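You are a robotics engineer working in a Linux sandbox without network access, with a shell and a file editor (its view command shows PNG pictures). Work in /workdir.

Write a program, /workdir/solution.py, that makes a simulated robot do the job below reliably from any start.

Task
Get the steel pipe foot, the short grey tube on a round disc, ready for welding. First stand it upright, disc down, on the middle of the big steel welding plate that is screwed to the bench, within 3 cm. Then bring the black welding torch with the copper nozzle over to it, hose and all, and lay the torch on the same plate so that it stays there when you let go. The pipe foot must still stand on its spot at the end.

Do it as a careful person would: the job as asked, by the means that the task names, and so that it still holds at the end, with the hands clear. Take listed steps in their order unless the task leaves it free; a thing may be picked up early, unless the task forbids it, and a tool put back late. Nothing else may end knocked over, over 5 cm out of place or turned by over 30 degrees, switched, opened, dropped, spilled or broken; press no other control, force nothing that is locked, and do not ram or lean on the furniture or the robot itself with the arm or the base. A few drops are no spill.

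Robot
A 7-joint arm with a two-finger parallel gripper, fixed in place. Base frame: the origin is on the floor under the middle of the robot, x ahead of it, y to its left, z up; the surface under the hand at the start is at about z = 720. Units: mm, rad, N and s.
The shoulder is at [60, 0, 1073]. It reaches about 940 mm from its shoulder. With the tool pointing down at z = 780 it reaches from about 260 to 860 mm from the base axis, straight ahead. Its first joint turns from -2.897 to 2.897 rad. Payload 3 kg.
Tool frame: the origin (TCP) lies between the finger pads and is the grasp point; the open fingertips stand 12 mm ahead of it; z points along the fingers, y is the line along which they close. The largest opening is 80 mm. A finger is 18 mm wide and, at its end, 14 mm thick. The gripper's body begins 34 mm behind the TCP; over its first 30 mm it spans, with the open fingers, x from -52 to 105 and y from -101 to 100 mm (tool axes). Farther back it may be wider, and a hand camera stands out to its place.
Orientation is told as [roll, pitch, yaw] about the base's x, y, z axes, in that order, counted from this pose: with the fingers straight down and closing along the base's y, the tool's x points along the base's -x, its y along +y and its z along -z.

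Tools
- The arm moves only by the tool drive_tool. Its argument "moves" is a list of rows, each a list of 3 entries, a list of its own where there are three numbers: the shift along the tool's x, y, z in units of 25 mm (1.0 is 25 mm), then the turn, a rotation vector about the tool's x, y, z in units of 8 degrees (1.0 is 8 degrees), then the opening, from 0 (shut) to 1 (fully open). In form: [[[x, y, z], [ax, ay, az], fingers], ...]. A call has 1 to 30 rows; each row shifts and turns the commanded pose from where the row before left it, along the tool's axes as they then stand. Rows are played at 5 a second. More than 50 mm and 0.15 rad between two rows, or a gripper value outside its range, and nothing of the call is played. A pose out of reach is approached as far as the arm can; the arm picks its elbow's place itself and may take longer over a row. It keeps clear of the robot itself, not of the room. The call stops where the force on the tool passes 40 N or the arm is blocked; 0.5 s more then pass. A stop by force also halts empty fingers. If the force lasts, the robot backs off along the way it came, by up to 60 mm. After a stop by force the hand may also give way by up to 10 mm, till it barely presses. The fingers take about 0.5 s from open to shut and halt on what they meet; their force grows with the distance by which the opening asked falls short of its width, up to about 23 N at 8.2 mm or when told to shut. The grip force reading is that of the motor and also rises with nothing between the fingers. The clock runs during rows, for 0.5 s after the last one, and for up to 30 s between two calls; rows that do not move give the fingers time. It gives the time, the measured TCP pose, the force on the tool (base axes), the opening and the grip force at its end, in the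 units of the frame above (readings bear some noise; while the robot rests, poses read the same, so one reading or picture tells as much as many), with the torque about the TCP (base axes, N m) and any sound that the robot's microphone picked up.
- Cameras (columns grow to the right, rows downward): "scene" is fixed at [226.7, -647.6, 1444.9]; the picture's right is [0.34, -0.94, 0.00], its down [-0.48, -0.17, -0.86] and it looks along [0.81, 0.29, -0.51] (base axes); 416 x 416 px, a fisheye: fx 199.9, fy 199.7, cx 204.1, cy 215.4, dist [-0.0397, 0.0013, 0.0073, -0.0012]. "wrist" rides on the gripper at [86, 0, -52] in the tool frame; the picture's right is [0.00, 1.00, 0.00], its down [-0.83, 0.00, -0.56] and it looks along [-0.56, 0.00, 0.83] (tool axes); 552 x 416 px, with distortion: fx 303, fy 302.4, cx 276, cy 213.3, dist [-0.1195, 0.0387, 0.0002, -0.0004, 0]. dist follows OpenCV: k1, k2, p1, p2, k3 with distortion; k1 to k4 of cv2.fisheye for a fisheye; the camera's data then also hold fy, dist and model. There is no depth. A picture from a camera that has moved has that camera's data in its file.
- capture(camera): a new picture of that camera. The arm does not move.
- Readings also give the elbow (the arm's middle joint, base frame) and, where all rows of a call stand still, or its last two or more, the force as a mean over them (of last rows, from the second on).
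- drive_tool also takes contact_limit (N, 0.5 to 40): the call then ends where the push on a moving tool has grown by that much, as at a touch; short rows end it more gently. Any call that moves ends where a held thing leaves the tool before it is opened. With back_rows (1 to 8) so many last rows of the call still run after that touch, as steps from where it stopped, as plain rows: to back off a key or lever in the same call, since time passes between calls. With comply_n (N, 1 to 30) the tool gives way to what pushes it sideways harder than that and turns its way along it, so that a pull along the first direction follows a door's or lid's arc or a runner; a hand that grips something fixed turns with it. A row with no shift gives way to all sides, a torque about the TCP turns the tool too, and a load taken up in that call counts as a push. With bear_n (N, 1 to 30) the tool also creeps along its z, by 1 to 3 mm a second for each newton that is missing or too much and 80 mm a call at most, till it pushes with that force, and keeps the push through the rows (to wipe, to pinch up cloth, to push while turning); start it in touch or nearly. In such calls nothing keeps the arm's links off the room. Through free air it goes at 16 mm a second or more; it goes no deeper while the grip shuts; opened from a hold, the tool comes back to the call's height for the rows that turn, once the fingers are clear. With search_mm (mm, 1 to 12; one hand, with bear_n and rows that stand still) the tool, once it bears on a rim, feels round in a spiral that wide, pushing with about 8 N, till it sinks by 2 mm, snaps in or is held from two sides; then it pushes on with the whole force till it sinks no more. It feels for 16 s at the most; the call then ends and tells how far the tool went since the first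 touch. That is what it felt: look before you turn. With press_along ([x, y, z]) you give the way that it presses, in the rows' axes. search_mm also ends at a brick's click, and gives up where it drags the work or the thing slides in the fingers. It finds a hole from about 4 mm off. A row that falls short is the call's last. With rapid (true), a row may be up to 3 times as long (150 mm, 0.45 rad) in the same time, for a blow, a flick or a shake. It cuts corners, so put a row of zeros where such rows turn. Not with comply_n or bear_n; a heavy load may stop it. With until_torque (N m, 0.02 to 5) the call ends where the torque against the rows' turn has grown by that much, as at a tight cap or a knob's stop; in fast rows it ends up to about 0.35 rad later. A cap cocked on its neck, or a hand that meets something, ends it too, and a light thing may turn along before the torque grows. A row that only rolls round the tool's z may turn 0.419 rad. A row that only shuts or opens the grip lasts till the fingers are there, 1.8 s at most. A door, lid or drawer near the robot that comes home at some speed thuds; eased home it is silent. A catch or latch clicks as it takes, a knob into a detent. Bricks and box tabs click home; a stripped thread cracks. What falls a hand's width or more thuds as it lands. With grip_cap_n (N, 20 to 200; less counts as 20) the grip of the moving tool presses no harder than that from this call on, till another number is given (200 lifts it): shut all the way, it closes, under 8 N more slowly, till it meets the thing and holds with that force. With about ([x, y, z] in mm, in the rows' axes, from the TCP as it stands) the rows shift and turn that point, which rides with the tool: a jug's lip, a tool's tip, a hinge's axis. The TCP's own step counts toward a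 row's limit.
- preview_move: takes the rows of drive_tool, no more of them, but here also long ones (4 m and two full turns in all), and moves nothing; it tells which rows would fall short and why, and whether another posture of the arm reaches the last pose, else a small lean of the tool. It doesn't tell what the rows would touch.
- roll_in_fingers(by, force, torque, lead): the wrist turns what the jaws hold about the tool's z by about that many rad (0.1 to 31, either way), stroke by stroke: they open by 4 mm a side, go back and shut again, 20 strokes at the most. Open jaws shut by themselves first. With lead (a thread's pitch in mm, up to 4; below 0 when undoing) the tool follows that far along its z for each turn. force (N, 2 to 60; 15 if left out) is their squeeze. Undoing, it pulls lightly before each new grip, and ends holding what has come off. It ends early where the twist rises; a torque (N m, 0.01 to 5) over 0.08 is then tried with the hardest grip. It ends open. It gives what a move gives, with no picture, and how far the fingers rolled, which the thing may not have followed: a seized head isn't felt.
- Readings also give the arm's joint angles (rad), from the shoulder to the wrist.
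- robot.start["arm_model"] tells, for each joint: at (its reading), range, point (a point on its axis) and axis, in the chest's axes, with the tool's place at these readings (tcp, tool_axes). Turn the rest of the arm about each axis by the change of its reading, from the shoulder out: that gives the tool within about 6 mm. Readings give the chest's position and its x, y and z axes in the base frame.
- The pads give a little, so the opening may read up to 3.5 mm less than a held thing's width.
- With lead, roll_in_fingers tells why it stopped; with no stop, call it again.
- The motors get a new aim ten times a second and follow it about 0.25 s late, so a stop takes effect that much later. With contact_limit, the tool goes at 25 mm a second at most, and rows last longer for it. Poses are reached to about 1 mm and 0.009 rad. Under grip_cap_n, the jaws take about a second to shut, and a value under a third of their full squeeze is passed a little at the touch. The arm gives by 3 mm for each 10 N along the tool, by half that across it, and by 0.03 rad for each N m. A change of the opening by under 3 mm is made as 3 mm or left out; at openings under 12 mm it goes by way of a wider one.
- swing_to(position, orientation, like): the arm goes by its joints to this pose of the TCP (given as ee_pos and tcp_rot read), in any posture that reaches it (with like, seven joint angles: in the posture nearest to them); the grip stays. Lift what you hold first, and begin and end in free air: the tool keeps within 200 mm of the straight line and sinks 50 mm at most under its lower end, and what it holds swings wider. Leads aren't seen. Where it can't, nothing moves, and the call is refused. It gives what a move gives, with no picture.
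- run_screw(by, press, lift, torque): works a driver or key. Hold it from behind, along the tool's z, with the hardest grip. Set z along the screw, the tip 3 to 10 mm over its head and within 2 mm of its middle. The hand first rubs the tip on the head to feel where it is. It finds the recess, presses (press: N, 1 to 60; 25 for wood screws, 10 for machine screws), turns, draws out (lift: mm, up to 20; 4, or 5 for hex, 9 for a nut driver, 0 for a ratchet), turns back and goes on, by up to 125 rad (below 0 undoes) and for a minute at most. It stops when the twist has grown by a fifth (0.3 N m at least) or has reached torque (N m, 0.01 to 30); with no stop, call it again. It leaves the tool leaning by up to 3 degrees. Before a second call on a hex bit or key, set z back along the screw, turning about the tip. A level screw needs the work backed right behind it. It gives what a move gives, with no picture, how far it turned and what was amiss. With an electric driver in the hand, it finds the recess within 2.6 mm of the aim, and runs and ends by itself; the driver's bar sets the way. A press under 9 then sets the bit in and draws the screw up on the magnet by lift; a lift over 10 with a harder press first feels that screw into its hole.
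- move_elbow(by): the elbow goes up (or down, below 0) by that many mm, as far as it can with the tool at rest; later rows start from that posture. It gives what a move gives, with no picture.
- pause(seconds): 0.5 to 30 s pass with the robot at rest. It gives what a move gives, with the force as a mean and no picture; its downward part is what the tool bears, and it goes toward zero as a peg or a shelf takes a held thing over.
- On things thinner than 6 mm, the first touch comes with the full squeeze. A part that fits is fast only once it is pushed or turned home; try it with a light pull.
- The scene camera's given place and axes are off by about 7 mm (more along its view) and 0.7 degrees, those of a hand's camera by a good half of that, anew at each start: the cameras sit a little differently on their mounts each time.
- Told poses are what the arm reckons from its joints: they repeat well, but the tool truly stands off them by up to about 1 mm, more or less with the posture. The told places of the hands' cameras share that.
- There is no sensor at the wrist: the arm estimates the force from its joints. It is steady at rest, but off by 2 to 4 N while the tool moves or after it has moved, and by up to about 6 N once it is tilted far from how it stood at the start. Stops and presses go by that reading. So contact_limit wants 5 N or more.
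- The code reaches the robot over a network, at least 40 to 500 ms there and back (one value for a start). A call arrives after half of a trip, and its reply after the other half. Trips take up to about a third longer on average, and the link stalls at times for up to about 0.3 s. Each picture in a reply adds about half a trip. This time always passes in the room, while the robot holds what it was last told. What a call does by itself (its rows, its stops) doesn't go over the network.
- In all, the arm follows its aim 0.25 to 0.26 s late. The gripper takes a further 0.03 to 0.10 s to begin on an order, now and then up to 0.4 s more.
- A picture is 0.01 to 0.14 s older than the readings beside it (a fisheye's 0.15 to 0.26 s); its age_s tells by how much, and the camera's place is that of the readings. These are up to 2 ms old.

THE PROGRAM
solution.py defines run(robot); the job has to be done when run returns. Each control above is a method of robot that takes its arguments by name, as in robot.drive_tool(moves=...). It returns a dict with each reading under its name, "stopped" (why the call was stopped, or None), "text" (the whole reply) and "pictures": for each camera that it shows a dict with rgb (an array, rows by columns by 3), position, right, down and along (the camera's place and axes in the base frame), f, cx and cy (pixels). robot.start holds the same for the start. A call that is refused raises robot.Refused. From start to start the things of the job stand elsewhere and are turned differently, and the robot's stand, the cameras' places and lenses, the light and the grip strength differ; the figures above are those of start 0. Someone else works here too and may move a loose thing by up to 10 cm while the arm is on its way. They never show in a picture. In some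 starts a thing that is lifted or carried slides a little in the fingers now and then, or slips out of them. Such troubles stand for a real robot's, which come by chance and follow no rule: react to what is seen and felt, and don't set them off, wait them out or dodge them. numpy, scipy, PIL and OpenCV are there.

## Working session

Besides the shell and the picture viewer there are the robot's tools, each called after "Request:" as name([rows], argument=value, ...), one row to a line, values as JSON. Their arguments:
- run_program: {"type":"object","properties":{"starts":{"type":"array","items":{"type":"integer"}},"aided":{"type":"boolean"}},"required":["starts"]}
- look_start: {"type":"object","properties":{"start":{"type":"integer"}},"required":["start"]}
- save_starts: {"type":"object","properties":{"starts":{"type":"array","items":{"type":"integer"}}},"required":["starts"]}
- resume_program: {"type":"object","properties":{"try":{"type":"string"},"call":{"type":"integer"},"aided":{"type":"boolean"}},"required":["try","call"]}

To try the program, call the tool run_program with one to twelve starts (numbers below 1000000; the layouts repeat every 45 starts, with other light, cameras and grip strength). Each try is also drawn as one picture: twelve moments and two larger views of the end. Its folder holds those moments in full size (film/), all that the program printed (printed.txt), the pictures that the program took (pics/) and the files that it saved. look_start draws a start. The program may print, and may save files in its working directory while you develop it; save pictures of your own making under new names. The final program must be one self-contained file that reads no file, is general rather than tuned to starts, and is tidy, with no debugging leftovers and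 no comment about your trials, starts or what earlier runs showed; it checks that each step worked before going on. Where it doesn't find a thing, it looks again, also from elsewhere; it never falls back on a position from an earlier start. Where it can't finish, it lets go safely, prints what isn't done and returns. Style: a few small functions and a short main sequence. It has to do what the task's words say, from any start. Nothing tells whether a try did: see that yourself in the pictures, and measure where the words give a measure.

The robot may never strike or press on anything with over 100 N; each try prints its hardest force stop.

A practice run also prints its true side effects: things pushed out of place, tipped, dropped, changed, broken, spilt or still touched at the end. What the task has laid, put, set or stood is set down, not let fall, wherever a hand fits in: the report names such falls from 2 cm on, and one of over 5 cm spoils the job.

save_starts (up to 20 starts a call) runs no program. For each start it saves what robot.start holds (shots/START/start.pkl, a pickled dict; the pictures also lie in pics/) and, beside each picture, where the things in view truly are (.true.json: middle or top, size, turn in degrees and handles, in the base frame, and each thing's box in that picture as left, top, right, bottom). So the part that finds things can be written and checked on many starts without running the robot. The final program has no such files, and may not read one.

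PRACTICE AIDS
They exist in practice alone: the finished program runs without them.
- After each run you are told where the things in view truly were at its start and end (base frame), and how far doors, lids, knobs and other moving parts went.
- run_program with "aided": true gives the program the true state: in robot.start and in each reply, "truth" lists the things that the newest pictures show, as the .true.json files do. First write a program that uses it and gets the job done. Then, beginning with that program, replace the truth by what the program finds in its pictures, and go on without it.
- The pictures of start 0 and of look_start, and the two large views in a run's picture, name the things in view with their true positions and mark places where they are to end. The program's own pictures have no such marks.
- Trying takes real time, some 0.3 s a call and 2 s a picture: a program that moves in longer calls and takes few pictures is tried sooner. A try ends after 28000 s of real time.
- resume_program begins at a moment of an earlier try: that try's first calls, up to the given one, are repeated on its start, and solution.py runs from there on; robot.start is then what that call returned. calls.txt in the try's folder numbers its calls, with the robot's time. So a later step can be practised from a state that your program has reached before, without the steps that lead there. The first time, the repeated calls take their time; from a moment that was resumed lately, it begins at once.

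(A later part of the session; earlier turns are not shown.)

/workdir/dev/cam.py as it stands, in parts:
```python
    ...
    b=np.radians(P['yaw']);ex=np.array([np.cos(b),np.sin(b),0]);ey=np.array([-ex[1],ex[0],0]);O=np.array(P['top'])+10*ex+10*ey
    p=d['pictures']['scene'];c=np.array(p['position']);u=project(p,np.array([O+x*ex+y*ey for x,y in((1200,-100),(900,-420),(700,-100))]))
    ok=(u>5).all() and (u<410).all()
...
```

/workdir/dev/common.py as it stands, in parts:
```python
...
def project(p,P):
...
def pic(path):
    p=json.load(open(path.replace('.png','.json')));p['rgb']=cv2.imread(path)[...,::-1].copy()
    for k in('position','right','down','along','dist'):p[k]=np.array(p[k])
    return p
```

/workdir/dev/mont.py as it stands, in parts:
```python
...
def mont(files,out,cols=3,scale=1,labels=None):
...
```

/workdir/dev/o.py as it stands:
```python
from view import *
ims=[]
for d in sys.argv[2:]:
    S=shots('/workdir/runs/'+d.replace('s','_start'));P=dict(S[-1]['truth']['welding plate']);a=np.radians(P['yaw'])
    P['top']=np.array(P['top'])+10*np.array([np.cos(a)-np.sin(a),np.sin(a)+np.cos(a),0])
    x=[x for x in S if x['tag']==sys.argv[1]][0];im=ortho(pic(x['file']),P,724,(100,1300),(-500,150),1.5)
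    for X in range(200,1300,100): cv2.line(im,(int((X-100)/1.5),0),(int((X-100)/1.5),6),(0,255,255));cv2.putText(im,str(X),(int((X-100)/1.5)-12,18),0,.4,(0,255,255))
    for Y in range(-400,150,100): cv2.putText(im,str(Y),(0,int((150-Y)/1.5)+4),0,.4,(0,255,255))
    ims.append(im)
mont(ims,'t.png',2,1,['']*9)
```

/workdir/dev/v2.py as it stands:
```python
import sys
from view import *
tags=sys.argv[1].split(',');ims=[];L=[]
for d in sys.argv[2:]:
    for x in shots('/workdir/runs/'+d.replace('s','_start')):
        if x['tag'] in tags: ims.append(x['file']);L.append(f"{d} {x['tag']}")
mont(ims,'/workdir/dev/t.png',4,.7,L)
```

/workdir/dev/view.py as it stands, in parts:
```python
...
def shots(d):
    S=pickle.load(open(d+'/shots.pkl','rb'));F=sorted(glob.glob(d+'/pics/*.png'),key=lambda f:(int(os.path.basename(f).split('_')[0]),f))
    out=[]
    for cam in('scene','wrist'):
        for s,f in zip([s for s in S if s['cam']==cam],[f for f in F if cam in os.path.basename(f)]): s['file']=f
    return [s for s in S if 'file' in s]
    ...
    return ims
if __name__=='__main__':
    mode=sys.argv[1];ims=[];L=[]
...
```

```bash
cd /workdir/dev; ./res 16 8 25 26 33 19; python3 o.py rag 015s16 015s8 015s25 015s26 015s33 015s19
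```

```text
== 16
400,-150,1000:t48 F1.9,-0.3 200,-400,1000:t29 F3.2,0.6 0,-400,1000:t26 F3.6,0.5 gap 33.8 rag [ 862 -302.]
-170,-170,1000:t23 F4.4,-0.8 gap 33.8 rag [ 862 -302.]
-170,-170,880:t20 F3.4,-1.6 -170,-170,780:t32 F4.3,-2.2 gap 33.8 rag [ 862 -302.]
0,-150,780:t24 F1.8,-0.4 120,-120,780:t18 F1.8,0.7 150,-60,780:t14 F1.0,-0.4 175,-45,780:t10 F1.6,-0.8 gap 33.8 rag [ 862 -302.]
end air [-0.01 1.63 -0.78 -6.5 ] down [ 0.06 1.84 0.42 -1.8 ] grip [176 -46.] z 747 t 10 tilt 0 centre [106 -88.] | open [0.01 2.47 0.92 0.3 ] | after grip [199 -60.] z 747 t 33 tilt 0 centre [ 151 -126.]
rag [ 862 -302.]
== 8
400,-150,1000:t68 F3.8,0.9 200,-400,1000:t81 F5.2,0.8 0,-400,1000:t58 F5.7,0.0 gap 34.0 rag [ 863 -301.]
-170,-170,1000:t45 F5.3,-0.5 gap 34.0 rag [ 863 -301.]
-170,-170,880:t54 F5.5,-1.0 -170,-170,780:t54 F5.8,0.0 gap 34.0 rag [ 863 -301.]
0,-150,780:t58 F3.5,0.5 120,-120,780:t62 F1.7,-0.3 150,-60,780:t54 F2.0,-1.6 175,-45,780:t56 F2.0,-1.1 gap 34.0 rag [ 863 -301.]
end air [ 0.08 2.05 -1.06 -8.8 ] down [-0.06 2.4 -0.57 -4.8 ] grip [176 -44.] z 749 t 57 tilt 1 centre [ 158 -123.] | open [-0.02 1.63 -0.78 -1 ] | after grip [178 -44.] z 747 t 56 tilt 0 centre [ 160 -125.]
rag [ 863 -301.]
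== 25
400,-150,1000:t17 F3.2,-0.8 200,-400,1000:t10 F2.3,0.1 0,-400,1000:t2 F5.4,-0.7 gap 33.9 rag [ 863 -301.]
-170,-170,1000:t-10 F3.5,-0.3 gap 33.9 rag [ 863 -301.]
-170,-170,880:t0 F3.0,-0.4 -170,-170,780:t2 F3.2,-1.1 gap 33.9 rag [ 863 -301.]
0,-150,780:t-7 F1.4,0.0 120,-120,780:t-10 F1.5,-0.5 150,-60,780:t-10 F2.2,-1.8 175,-45,780:t-10 F1.9,-0.9 gap 33.9 rag [ 863 -301.]
end air [-0.06 1.91 -0.92 -7 ] down [-0.19 0.14 -1.98 -0.8 ] grip [174 -45.] z 747 t -10 tilt 0 centre [ 95 -61.] | open [-0.12 -0.28 -0.71 -0.3 ] | after grip [175 -46.] z 747 t -10 tilt 0 centre [ 95 -62.]
rag [ 863 -301.]
== 26
400,-150,1000:t5 F2.5,-1.1 200,-400,1000:t-1 F3.0,-1.0 0,-400,1000:t-3 F4.3,-0.1 gap 33.9 rag [ 863 -303.]
-170,-170,1000:t-18 F4.0,-1.1 gap 33.9 rag [ 863 -303.]
-170,-170,880:t-16 F3.6,-0.9 -170,-170,780:t-19 F1.9,-2.0 gap 33.9 rag [ 863 -303.]
0,-150,780:t-10 F2.2,-1.8 120,-120,780:t-10 F1.1,-0.3 150,-60,780:t-10 F1.5,-1.9 175,-45,780:t-10 F1.2,-1.3 gap 33.9 rag [ 863 -303.]
end air [-0.43 1.2 -1.34 -6.1 ] down [-0.12 1.56 -1.13 -2 ] grip [176 -44.] z 747 t -10 tilt 0 centre [ 95 -60.] | open [ 0.16 0.49 -0.07 -0.3 ] | after grip [185 -56.] z 747 t -19 tilt 0 centre [104 -59.]
rag [ 863 -303.]
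== 33
400,-150,1000:t6 F3.3,0.8 200,-400,1000:t1 F3.0,-0.9 0,-400,1000:t4 F3.6,0.6 gap 33.8 rag [ 862 -302.]
-170,-170,1000:t-14 F4.5,0.5 gap 33.8 rag [ 862 -302.]
-170,-170,880:t-18 F3.0,-1.0 -170,-170,780:t-15 F1.8,-1.1 gap 33.8 rag [ 862 -302.]
0,-150,780:t-10 F1.1,-0.2 120,-120,780:t-10 F0.9,-0.1 150,-60,780:t-10 F1.1,-1.7 175,-45,780:t-10 F0.8,-1.1 gap 33.8 rag [ 862 -302.]
end air [-0.24 0.85 -1.13 -5.4 ] down [-0.2 1.13 -1.84 -2.7 ] grip [175 -44.] z 747 t -10 tilt 0 centre [ 95 -61.] | open [-0.04 0.64 -1.34 -1.1 ] | after grip [182 -55.] z 747 t -19 tilt 0 centre [100 -58.]
rag [ 862 -302.]
== 19
400,-150,1000:t36 F3.1,1.3 200,-400,1000:t36 F1.8,0.6 0,-400,1000:t22 F4.2,-1.7 gap 33.9 rag [ 862 -302.]
-170,-170,1000:t12 F1.9,0.1 gap 33.9 rag [ 862 -302.]
-170,-170,880:t22 F1.8,-1.0 -170,-170,780:t24 F4.1,0.3 gap 33.9 rag [ 862 -302.]
0,-150,780:t15 F2.6,0.9 120,-120,780:t15 F1.3,0.5 150,-60,780:t7 F0.7,1.7 175,-45,780:t8 F-0.4,0.3 gap 33.9 rag [ 862 -302.]
end air [ 0.1 -0.42 0.28 -5.5 ] down [-0.08 1.63 -0.49 -2.3 ] grip [175 -44.] z 747 t 8 tilt 0 centre [105 -85.] | open [-0.16 1.63 -0.07 -0.5 ] | after grip [176 -45.] z 747 t 8 tilt 0 centre [105 -85.]
rag [ 862 -302.]
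```

View /workdir/dev/t.png

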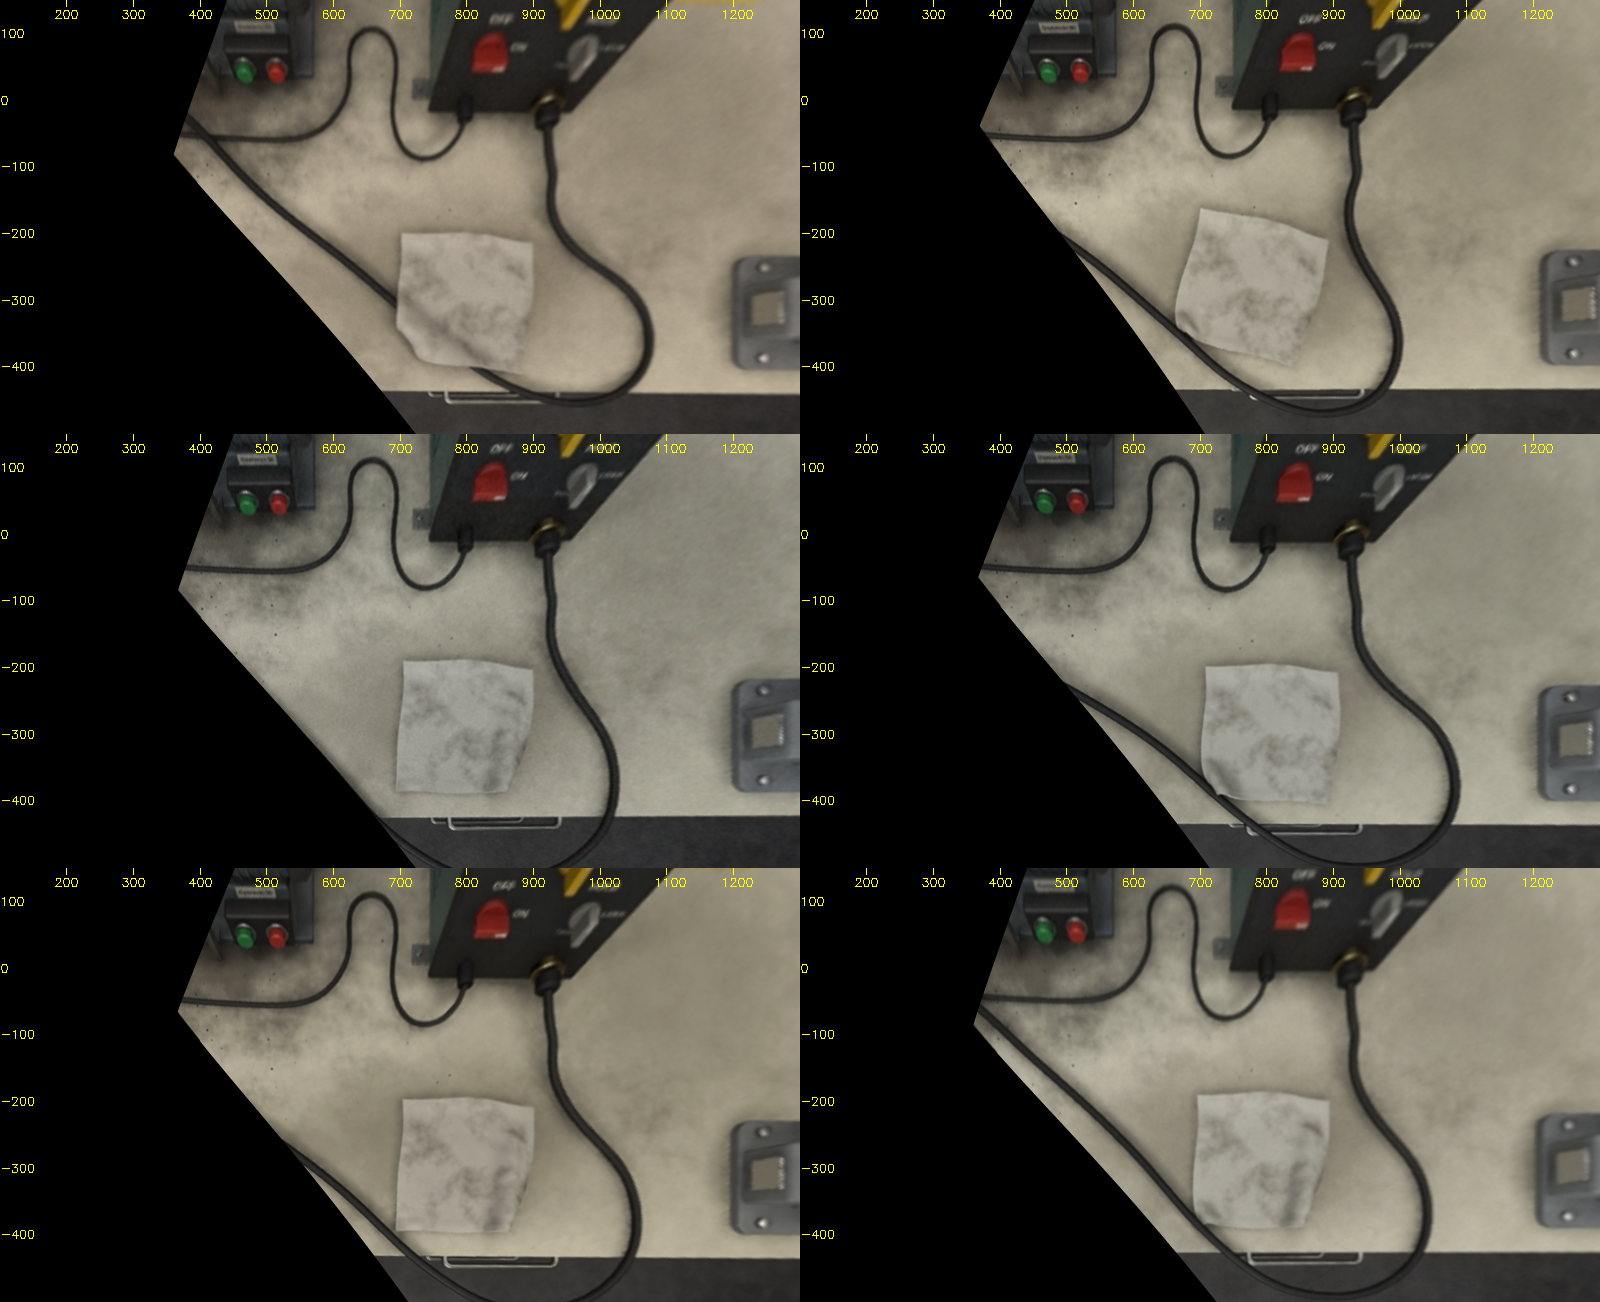

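```bash
cd /workdir/dev; cat > stats.py <<'E'
from view import *
def bench(p):
    a=p['rgb'][:300].reshape(-1,3).astype(float);l=a.sum(1);return np.median(a[(l>np.percentile(l,70))&(l<np.percentile(l,92))],0)
np.set_printoptions(precision=2,suppress=True,linewidth=200)
for d in sorted(glob.glob('/workdir/runs/009_*'))+glob.glob('/workdir/runs/014_start133')+glob.glob('/workdir/runs/014_start88'):
    S=shots(d);sv=[x for x in S if x['tag']=='survey' and x['cam']=='wrist'];B=bench(pic(sv[-1]['file']));out=[]
    def val(x,P):
        p=pic(x['file']);u=project(p,np.array(P,float)).astype(np.float32);c=cv2.remap(p['rgb'],u[None,:,0],u[None,:,1],1)[0].astype(float)
        f=np.log((c/B+.04)/1.04);f=np.median(f,0);return f"{f.mean():.1f}/{f[2]-f[0]:+.2f}/{f[1]-f[0]:+.2f}"
    x=([x for x in S if x['tag']=='torchfar'] or sv)[0];T=x['truth']['welding torch'];a=np.radians(T['yaw']+180);h=np.array(T['handles'][0])
    W=lambda u,v,z:h+[u*np.cos(a)-v*np.sin(a),u*np.sin(a)+v*np.cos(a),z]
    out=[val(x,[W(u,0,15) for u in range(10,50,4)]),val(x,[W(u,21,3) for u in range(14,58,4)]),val(x,[W(135+k*.707,k*.707,5) for k in range(60,100,4)]),val(x,[W(u,0,15) for u in range(-50,-5,4)])]
    x=sv[-1];P=S[-1]['truth']['welding plate']['top'];f=np.array(x['truth']['steel pipe foot']['centre'])
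    ring=lambda c,r,z:[[c[0]+r*np.cos(a),c[1]+r*np.sin(a),z] for a in np.arange(0,6.2,.3)]
    out+=[val(x,ring(P,110,732)),val(x,ring(P,260,720)),val(x,ring(f,27,724)),val(x,ring(f,7,775))]
    print(d.split('start')[1].rjust(3),B.astype(int),*out)
print('stripe trigger nozzle handle plate around disc bore : L/blue/green')
E
python3 stats.py; python3 v2.py torchnear,footset 009s1 009s8 009s29 009s27 009s3 009s10
```

```text
  1 [135 133 119] -0.6/+0.44/+0.34 -1.2/-0.63/-0.69 -0.7/-0.57/-0.35 -0.9/+0.16/+0.04 -0.6/+0.13/+0.03 -0.7/+0.61/+0.29 -3.3/+0.00/+0.00 -3.3/+0.00/+0.00
 10 [166 155 133] -0.7/+0.44/+0.34 -1.2/-0.49/-0.51 -0.7/-0.56/-0.33 -1.0/+0.14/+0.04 -0.7/+0.15/+0.02 -0.4/-0.01/-0.03 -0.9/+0.12/+0.01 -1.5/+0.15/+0.03
 14 [160 161 151] -1.0/+0.29/+0.17 -1.3/-0.02/-0.14 -0.7/+0.04/-0.02 -1.0/+0.16/+0.04 -0.7/+0.16/+0.05 -0.3/+0.02/-0.01 -0.9/+0.15/+0.01 -1.8/+0.23/-0.00
 16 [141 131 113] -0.6/+0.49/+0.39 -0.7/-0.74/-0.73 -0.6/-0.60/-0.39 -0.9/+0.14/+0.03 -0.7/+0.12/-0.00 -0.3/-0.02/-0.03 -0.8/+0.17/+0.05 -1.7/+0.17/-0.03
 17 [161 150 130] -0.8/+0.43/+0.34 -1.1/-0.47/-0.54 -1.1/-0.67/-0.40 -1.0/+0.13/+0.03 -0.7/+0.12/+0.01 -0.4/-0.04/-0.02 -0.6/+0.14/+0.01 -1.0/+0.17/+0.03
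 27 [156 146 128] -0.7/+0.54/+0.43 -0.9/-0.74/-0.77 -0.5/-0.46/-0.28 -1.0/+0.15/+0.04 -0.7/+0.15/+0.01 -0.4/+0.04/-0.03 -0.4/+0.18/+0.03 -0.9/+0.21/+0.04
 28 [163 153 132] -0.9/+0.51/+0.41 -0.8/-0.59/-0.55 -1.1/-0.62/-0.37 -1.1/+0.14/+0.04 -0.7/+0.17/+0.04 -0.4/-0.03/-0.01 -0.6/+0.08/+0.02 -1.5/+0.14/-0.01
 29 [129 122 107] -0.7/+0.50/+0.40 -1.3/-0.10/-0.21 -0.7/-0.52/-0.34 -1.0/+0.13/+0.03 -0.7/+0.16/+0.04 -0.4/+0.02/+0.02 -0.4/+0.16/+0.02 -0.6/+0.20/+0.04
  3 [187 173 149] -0.7/+0.40/+0.29 -1.1/-0.22/-0.31 -1.1/-0.47/-0.26 -1.0/+0.14/+0.03 -0.7/+0.15/+0.04 -0.5/-0.00/-0.05 -0.6/+0.13/+0.01 -0.9/+0.17/+0.03
 34 [163 162 144] -0.9/+0.54/+0.42 -1.1/-0.77/-0.80 -0.7/-0.40/-0.27 -1.2/+0.17/+0.05 -0.7/+0.16/+0.04 -0.4/-0.04/-0.03 -0.9/+0.18/+0.04 -2.1/+0.23/+0.05
  6 [152 148 130] -0.9/+0.41/+0.31 -1.3/-0.73/-0.77 -1.2/-0.68/-0.39 -1.1/+0.16/+0.05 -0.7/+0.14/+0.02 -0.3/-0.01/-0.01 -0.7/+0.13/+0.01 -2.0/+0.21/+0.07
  8 [176 168 146] -1.2/+0.27/+0.18 -1.3/+0.18/+0.08 -0.8/-0.53/-0.34 -1.1/+0.14/+0.04 -0.8/+0.13/+0.03 -0.5/+0.03/-0.04 -0.7/+0.11/+0.01 -1.2/+0.16/+0.04
133 [224 218 200] -0.6/+0.45/+0.35 -0.8/-0.70/-0.75 -0.7/-0.49/-0.32 -0.9/+0.15/+0.04 -0.6/+0.14/+0.03 -0.4/+0.01/+0.01 -0.7/+0.15/+0.02 -1.8/+0.17/+0.02
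 88 [152 147 132] -0.7/+0.50/+0.40 -0.8/-0.75/-0.79 -1.1/-0.63/-0.40 -0.9/+0.13/+0.03 -0.7/+0.13/+0.02 -0.5/-0.04/-0.03 -0.8/+0.19/+0.03 -2.1/+0.26/+0.08
stripe trigger nozzle handle plate around disc bore : L/blue/green
```

View /workdir/dev/t.png

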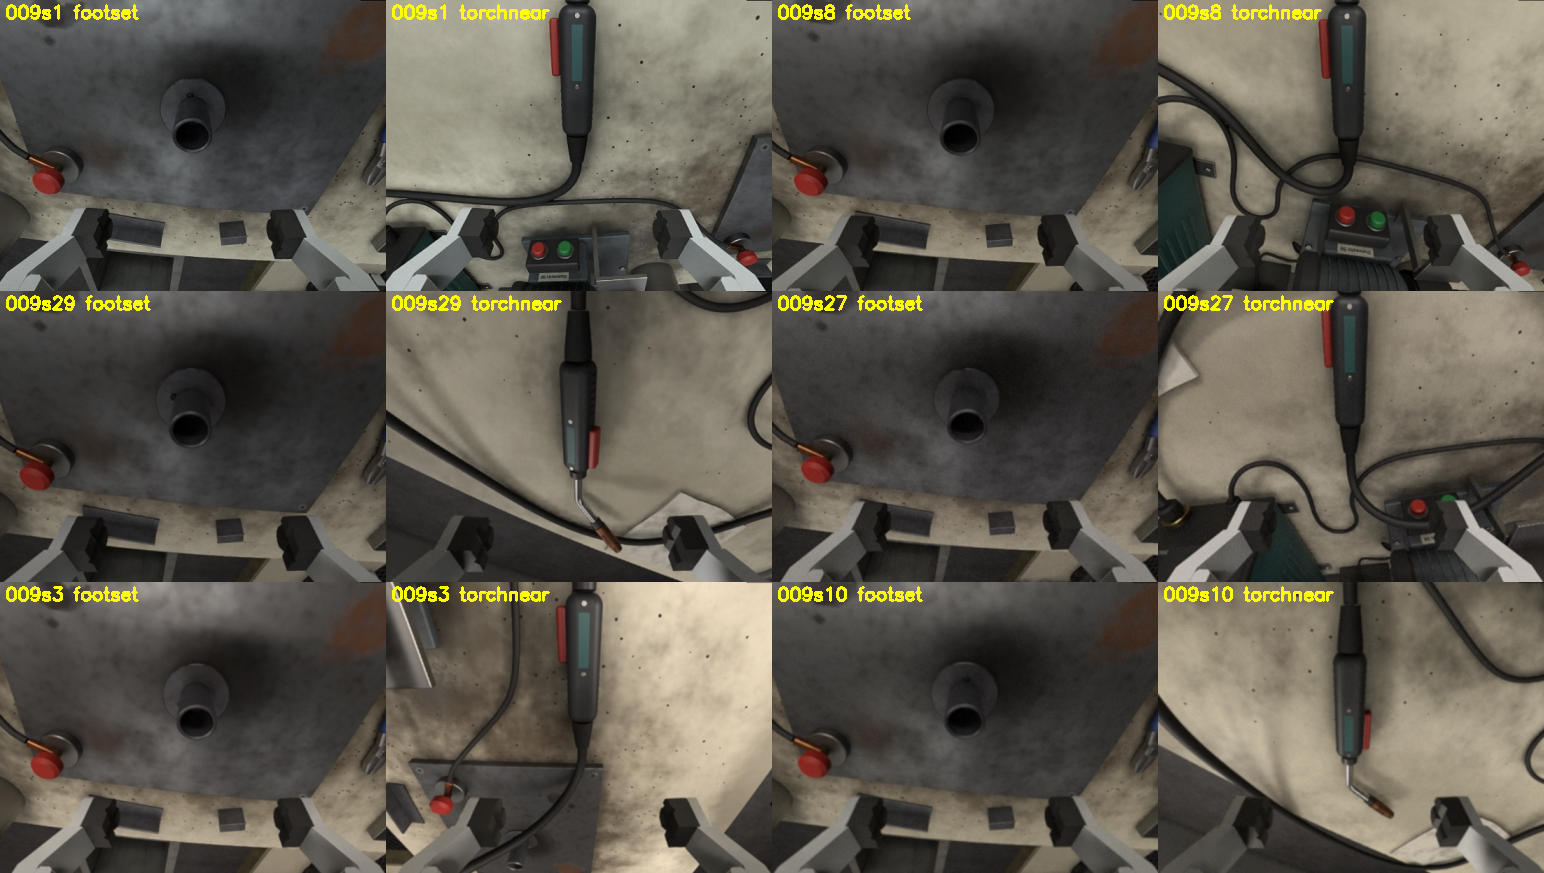

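```bash
cd /workdir/dev; cat > bias.py <<'E'
import glob,re,numpy as np
np.set_printoptions(precision=2,suppress=True)
for d in sorted(glob.glob('../runs/01[2-5]_*')):
    A=[]
    for l in open(d+'/log.txt'):
        m=re.search(r'drive_tool \[(.*?)\] \[.*?\] F \[(.*?)\] M \[(.*?)\] g (\S+)',l)
        if m and 'stopped' not in l and (float(m[4])>70 or float(m[4])<1) and eval(m[1])[2]>790: A.append(eval(m[2])+eval(m[3]))
    A=np.array(A);print(d[8:],len(A),'Fxy',A[:,:2].mean(0),A[:,:2].std(0),'Mz',round(A[:,5].mean(),2),round(A[:,5].std(),2))
E
python3 bias.py
```

```text
012_start19 10 Fxy [0.56 0.29] [1.1  1.04] Mz 0.01 0.09
012_start25 12 Fxy [ 0.38 -0.86] [0.71 0.63] Mz -0.12 0.09
012_start26 10 Fxy [-0.36 -0.37] [0.79 0.49] Mz -0.08 0.09
012_start33 14 Fxy [ 0.27 -0.15] [0.5  0.64] Mz -0.0 0.07
012_start43 12 Fxy [-0.38  0.42] [0.7  0.71] Mz 0.02 0.06
012_start8 10 Fxy [ 1.02 -0.28] [0.98 0.67] Mz 0.02 0.09
013_start25 12 Fxy [ 0.44 -0.95] [0.61 0.6 ] Mz -0.17 0.06
013_start33 10 Fxy [ 0.07 -0.26] [0.49 0.57] Mz -0.0 0.07
013_start43 10 Fxy [-0.33  0.52] [0.8  0.55] Mz 0.02 0.05
014_start106 10 Fxy [-0.49  0.3 ] [0.41 0.32] Mz -0.01 0.08
014_start133 33 Fxy [-0.39 -0.62] [1.05 0.9 ] Mz -0.09 0.09
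014_start16 10 Fxy [-0.23 -0.2 ] [0.53 0.47] Mz -0.19 0.07
014_start43 14 Fxy [-0.2  0.9] [0.79 0.73] Mz 0.01 0.05
014_start61 14 Fxy [-0.98 -1.41] [0.73 0.91] Mz 0.2 0.11
014_start88 14 Fxy [-1.62 -0.96] [0.82 0.89] Mz -0.06 0.06
015_start16 16 Fxy [ 0.14 -0.06] [0.57 0.56] Mz -0.16 0.09
015_start19 16 Fxy [0.08 0.12] [0.99 0.84] Mz 0.01 0.07
015_start25 16 Fxy [ 0.36 -0.86] [0.72 0.7 ] Mz -0.14 0.1
015_start26 16 Fxy [-0.4  -0.49] [0.79 0.73] Mz -0.05 0.08
015_start33 19 Fxy [ 0.38 -0.14] [0.64 0.59] Mz -0.03 0.06
015_start8 16 Fxy [ 1.12 -0.27] [0.87 0.67] Mz 0.08 0.1
```

```bash
cd /workdir/dev; cat > p1_vision.py <<'E'
"""Stand the pipe foot on the middle of the welding plate, then lay the torch beside it.

Places in the horizontal plane are complex numbers (x + iy, mm); angles are in rad.
"""
from collections import namedtuple

import cv2
import numpy as np
from scipy.spatial.transform import Rotation

BENCH_Z, PLATE_Z = 720, 732
PLATE_HALF = 200 + 150j
SHOULDER = 60

Find = namedtuple("Find", "score at turn")


def unit(angle):
    return np.exp(1j * angle)


def wrap(angle, middle=0.0):
    return (angle - middle + np.pi) % (2 * np.pi) - np.pi + middle


def bearing(at):
    return np.angle(at - SHOULDER)


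# ---------------------------------------------------------------- seeing

def lines(*ends, count=10):
    return np.concatenate([np.linspace(a, b, count) for a, b in ends])


def rings(*radii):
    return np.outer(radii, unit(np.arange(20) * np.pi / 10)).ravel()


def plate_outlines(*offsets):
    corners = [PLATE_HALF + d + 1j * d for d in offsets]
    return lines(*[(s * c, k * c.conjugate()) for c in corners for s in (1, -1) for k in (1, -1)], count=7)


# A model lists (colour cue, height above the support, weight, points seen from above).
PLATE = [("grey", 12, 1, plate_outlines(-3, -12, -50)), ("beige", 6, 1, plate_outlines(4, 14))]
CLAMP = [("red", 46, 1, rings(4, 9)), ("red", 46, -1, rings(22))]
FOOT = [("grey", 4, 0.7, rings(15, 24, 31)), ("beige", 2, 0.7, rings(38, 46)),
        ("shade", 55, 1, rings(5, 11)), ("shade", 55, -1, rings(15.5, 20))]
# The torch's origin is its grip, behind the trigger; x points to the neck, y to the trigger's side.
TORCH = [("teal", 30, 1, lines((34 - 2j, 77 - 2j), (34 + 2j, 77 + 2j))),
         ("teal", 30, -1, lines((-20, 24), (30 - 14j, 80 - 14j), (88, 130), count=6)),
         ("red", 17, 0.7, lines((39 + 21j, 86 + 21j))),
         ("copper", 18, 0.7, lines((200 + 38j, 230 + 68j))),
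         ("dark", 24, 0.7, lines((-26 - 13j, 94 - 13j), (-26 + 13j, 30 + 13j), (-70, -35))),
         ("dark", 20, -0.7, lines((-26 - 22j, 94 - 22j), (-60 + 22j, 30 + 22j), (-70 - 20j, -38 - 20j)))]


def bench_colour(pictures):
    """The bench top is the largest bright surface in view; it sets the white balance."""
    pixels = np.concatenate([p["rgb"][:280].reshape(-1, 3) for p in pictures]).astype(float)
    light = pixels.sum(1)
    low, high = np.percentile(light, [75, 93])
    return np.median(pixels[(light >= low) & (light <= high)], axis=0)


def add_cues(picture, white):
    """Rate every pixel for each colour cue; the pixels of the open fingers count for nothing."""
    rgb = cv2.GaussianBlur(picture["rgb"].astype(np.float32), (0, 0), 0.8)
    r, g, b = np.moveaxis(np.log(rgb / white + 0.04), -1, 0)
    shade = -(r + g + b) / 3

    def ramp(value, low, high):
        return np.clip((value - low) / (high - low), 0, 1)

    grey = ramp(b - r, 0.03, 0.11)
    cues = dict(shade=shade, dark=ramp(shade, 0.3, 1.1), grey=grey, beige=1 - grey,
                teal=ramp(np.minimum(g, b) - r, 0.12, 0.3), red=ramp(r - g, 0.25, 0.55),
                copper=ramp(r - b, 0.2, 0.45))
    rows, columns = np.indices(shade.shape)
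    clear = (rows < 285) | (abs(columns - picture["cx"]) < 95)
    return {**picture, **{name: (cue * clear).astype(np.float32) for name, cue in cues.items()}}


def top_view(picture, cue, places, z):
    """The cue as it is seen at these places of the horizontal plane at height z."""
    points = np.stack([places.real, places.imag, np.full(places.shape, z)], -1) - picture["position"]
    x, y, depth = (points @ np.array(picture[axis]) for axis in ("right", "down", "along"))
    x, y = x / np.maximum(depth, 1), y / np.maximum(depth, 1)
    r2 = x * x + y * y
    bend = 1 + picture["dist"][0] * r2 + picture["dist"][1] * r2 * r2
    u = np.where((depth > 1) & (r2 < 2), picture["cx"] + picture["f"] * x * bend, -9)
    v = np.clip(picture["cy"] + picture["fy"] * y * bend, -9, 9999)
    return cv2.remap(picture[cue], u.astype(np.float32), v.astype(np.float32), cv2.INTER_LINEAR)


def match(picture, model, level, near, span, step, turns):
    """The model's best place within span of near, and its best turn."""
    half = int(span / step)
    rim = int(max(abs(points).max() for *_, points in model) / step) + 1
    axis = step * np.arange(-half - rim, half + rim + 1)
    places = near + axis[:, None] + 1j * axis
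    views = [top_view(picture, cue, places, level + height) * (weight / len(points))
             for cue, height, weight, points in model]
    finds = []
    for turn in turns:
        score = np.zeros((2 * half + 1,) * 2, np.float32)
        for view, (*_, points) in zip(views, model):
            for cell in np.round(points * unit(turn) / step) + rim + 1j * rim:
                score += view[int(cell.real):, int(cell.imag):][:len(score), :len(score)]
        i, j = np.unravel_index(score.argmax(), score.shape)
        finds.append(Find(float(score[i, j]), places[i + rim, j + rim], turn))
    return max(finds, key=lambda f: f.score)


def find(picture, model, level, near, span):
    """Search coarsely through all turns, then finely round the best."""
    is_round = model is FOOT or model is CLAMP
    step = 10 if model is PLATE else 4 if span > 200 else 2.5
    coarse = match(picture, model, level, near, span, step, [0] if is_round else np.radians(range(0, 360, 5)))
    turns = [0] if is_round else coarse.turn + np.radians(np.arange(-5, 6))
    return match(picture, model, level, coarse.at, 3 * step, 1, turns)
E
cat > tv.py <<'E'
import sys,time;from view import *;import p1_vision as V
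def truth(T):
    o={}
    if 'welding plate' in T: P=T['welding plate'];e=np.exp(1j*np.radians(P['yaw']));o['plate']=(complex(*P['top'][:2])+e*(10+10j),np.angle(e),720)
    if 'steel pipe foot' in T: f=T['steel pipe foot'];o['foot']=(complex(*f['centre'][:2]),0,f['centre'][2]-27)
    if 'welding torch' in T: t=T['welding torch'];e=np.exp(1j*np.radians(t['yaw']));o['torch']=(complex(*t['handles'][0][:2])+27*e,np.angle(-e),t['handles'][0][2]-15)
    return o
M=dict(plate=V.PLATE,foot=V.FOOT,torch=V.TORCH)
def rep(p,name,tr,near,span):
    at,turn,z=tr[name];f=V.find(p,M[name],732 if z>729 else 720,at if near is None else near,span)
    ax=np.exp(1j*turn) if name=='torch' else complex(*p['along'][:2])/abs(complex(*p['along'][:2]))
    d=(f.at-at)/ax;dt=0 if name=='foot' else np.degrees(V.wrap(2*(f.turn-turn))/2 if name=='plate' else V.wrap(f.turn-turn))
    return f"{name[0]}{f.score:.2f}({d.real:.0f},{d.imag:.0f}"+(f",{dt:.0f})" if name!='foot' else ')')
if __name__=='__main__':
  for d in sorted(glob.glob('/workdir/runs/009_*')):
    S=[x for x in shots(d) if x['cam']=='wrist'];t0=time.time();white=V.bench_colour([pic(x['file']) for x in S if x['tag']=='survey']);out=[];done=set()
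    for x in S:
        tag=x['tag'];tr=truth({**S[-1]['truth'],**x['truth']})
        if tag in done and tag!='survey': continue
        done.add(tag);p=V.add_cues(pic(x['file']),white)
        if tag=='survey':
            c=60+650*V.unit(V.bearing(complex(*p['position'][:2])));out+=['S']+[rep(p,n,tr,c,450) for n in M]
        n={'plate':'plate','foot':'foot','footset':'foot','torchfar':'torch','torchnear':'torch'}.get(tag)
        if n: out+=[tag[-3:],rep(p,n,tr,None,130)]
    print(d.split('start')[1],*out,f'{time.time()-t0:.0f}s')
E
python3 tv.py
```

```text
1 S p1.76(1,-5,-1) f2.12(0,-4) t1.96(-2,-1,2) S p1.34(607,469,89) f1.35(798,211) t1.25(-50,-656,-155) ate p1.77(-0,-1,-1) oot f3.14(-3,-4) set f2.45(-2,-5) far t3.05(-5,3,0) ear t2.38(-4,2,1) 1s
10 S p1.19(652,-623,88) f2.32(6,-5) t2.88(0,3,1) S p1.74(6,-6,-1) f2.26(4,-7) t2.28(0,5,2) ate p1.78(3,-5,0) oot f2.70(1,-2) set f2.39(1,-3) far t2.99(-2,3,1) ear t2.88(-2,-2,1) 1s
14 S p1.27(141,-972,0) f1.69(336,-316) t3.02(-3,8,0) S p1.73(1,-7,0) f2.48(3,-8) t2.10(-8,2,3) ate p1.76(1,-3,0) oot f2.78(2,-6) set f2.27(2,-5) far t3.03(-5,5,1) ear t2.32(-9,2,1) 1s
16 S p1.23(152,-1013,0) f2.63(-3,-3) t3.04(0,-4,1) S p1.62(-7,-4,0) f2.40(-4,-4) t2.09(2,2,2) ate p1.82(-6,-3,0) oot f3.07(-6,-1) set f2.68(-3,-2) far t3.01(1,-2,1) ear t2.32(-2,1,0) 1s
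17 S p1.25(690,-586,-89) f1.49(689,-49) t2.56(-0,5,0) S p1.70(5,-7,0) f1.47(346,-630) t2.47(-8,2,1) ate p1.70(4,-6,0) oot f3.09(3,-1) set f2.52(1,-2) far t2.63(-3,3,0) ear t1.92(-10,-4,4) 1s
27 S p1.17(149,-974,11) f1.67(8,-4) t3.00(-1,-2,1) S p1.72(-3,-0,0) f2.06(-0,-6) t1.89(-5,-0,4) ate p1.76(0,1,0) oot f3.12(0,0) set f2.32(-1,-1) far t2.94(-3,-2,1) ear t2.31(-7,-3,2) 1s
28 S p1.18(333,-414,-21) f1.24(585,-35) t2.78(-1,-7,1) S p1.78(-1,-5,0) f2.23(-4,-1) t2.54(10,2,2) ate p1.73(-4,-8,0) oot f3.03(-3,-5) set f0.00(-189,41) far t2.81(2,-5,1) ear t2.18(-1,1,1) 1s
29 S p1.21(132,-967,0) f1.47(319,-403) t2.23(-4,5,2) S p1.75(5,-2,0) f1.88(0,-8) t1.46(-513,-582,157) ate p1.70(3,-6,0) oot f3.17(2,-1) set f2.51(4,-3) far t2.38(-2,4,2) ear t1.60(8,-4,-4) 1s
3 S p1.19(137,-958,0) f1.32(332,-506) t2.23(-3,5,1) S p1.75(6,3,0) f1.67(4,1) t2.74(-7,2,1) ate p1.77(3,2,0) oot f3.00(2,0) set f2.31(2,0) far t2.66(-5,3,1) ear t2.05(-10,-5,2) 1s
34 S p1.28(171,-1005,0) f2.43(-2,1) t3.08(-6,-2,0) S p1.78(1,4,0) f2.42(2,2) t2.87(-9,-4,1) ate p1.76(1,3,0) oot f2.88(0,-2) set f2.27(1,-1) far t2.96(-7,-2,0) ear t2.21(-7,-0,1) 1s
6 S p1.23(180,-1019,-1) f1.33(487,-614) t2.70(3,9,-1) S p1.65(-9,-2,0) f2.52(-3,-2) t2.72(2,2,-1) ate p1.64(-4,-3,0) oot f3.05(-4,-0) set f0.13(178,-62) far t2.70(1,6,-1) ear t1.84(-4,-0,0) 1s
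8 S p1.24(690,-584,-90) f2.49(1,-8) t2.77(-2,3,1) S p1.76(2,-8,0) f2.32(2,-12) t1.56(-6,13,2) ate p1.83(2,-8,0) oot f2.94(1,-7) set f2.54(1,-6) far t2.68(1,6,1) ear t2.04(-5,4,2) 1s
```

```bash
cd /workdir/dev; python3 - <<'E'
from view import *
ims=[]
for d,tag,k in(('009_start28','footset',0),('009_start6','footset',0),('009_start17','survey',1),('009_start29','survey',1)):
    ims.append([x for x in shots('/workdir/runs/'+d) if x['tag']==tag and x['cam']=='wrist'][k]['file'])
mont(ims,'t.png',4,.7)
E
grep -n footset ../runs/009_start28/log.txt | head -3 | cut -c1-160;  grep -n footheld ../runs/009_start28/log.txt | head -4 | cut -c1-260
```

```text
15:29s footset drive_tool [186, 434, 880] [0, 0, 74] F [-0.1, 1.0, -0.8] M [-0.01, 0.02, -0.06] g 80.0 q7 0.014   | T [659, 267, 735] 109.0 0 F [186, 436, 747] 
24:44s footset drive_tool [480, 664, 1044] [0, 0, 58] F [-2.1, 1.2, -1.5] M [-0.01, -0.05, 0.04] g 80.0 q7 0.01   | T [659, 267, 735] 109.0 0 F [481, 666, 759] 
25:48s footset drive_tool [552, 169, 1184] [1, 6, 19] F [-1.5, 1.2, -1.0] M [0.02, -0.14, 0.18] g 80.0 q7 0.007   | T [659, 267, 735] 109.0 0 F [481, 666, 759] 
21:39s footheld drive_tool [481, 666, 769] [0, 0, 58] F [-1.4, 2.0, -4.4] M [-0.03, -0.1, 0.17] g 32.8 q7 0.019 stopped in row 7: the force on the tool changed by as much as was aske  | T [659, 267, 735] 109.0 0 F [481, 666, 760] 0
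22:41s footheld drive_tool [480, 666, 769] [0, 0, 58] F [-2.8, -0.1, -1.0] M [0.15, -0.32, -0.01] g 80.0 q7 0.024   | T [659, 267, 735] 109.0 0 F [481, 666, 759] 0
23:42s footheld drive_tool [480, 665, 879] [0, 0, 58] F [-1.7, 0.4, -1.5] M [0.17, -0.11, 0.04] g 80.0 q7 0.024   | T [659, 267, 735] 109.0 0 F [481, 666, 759] 0
```

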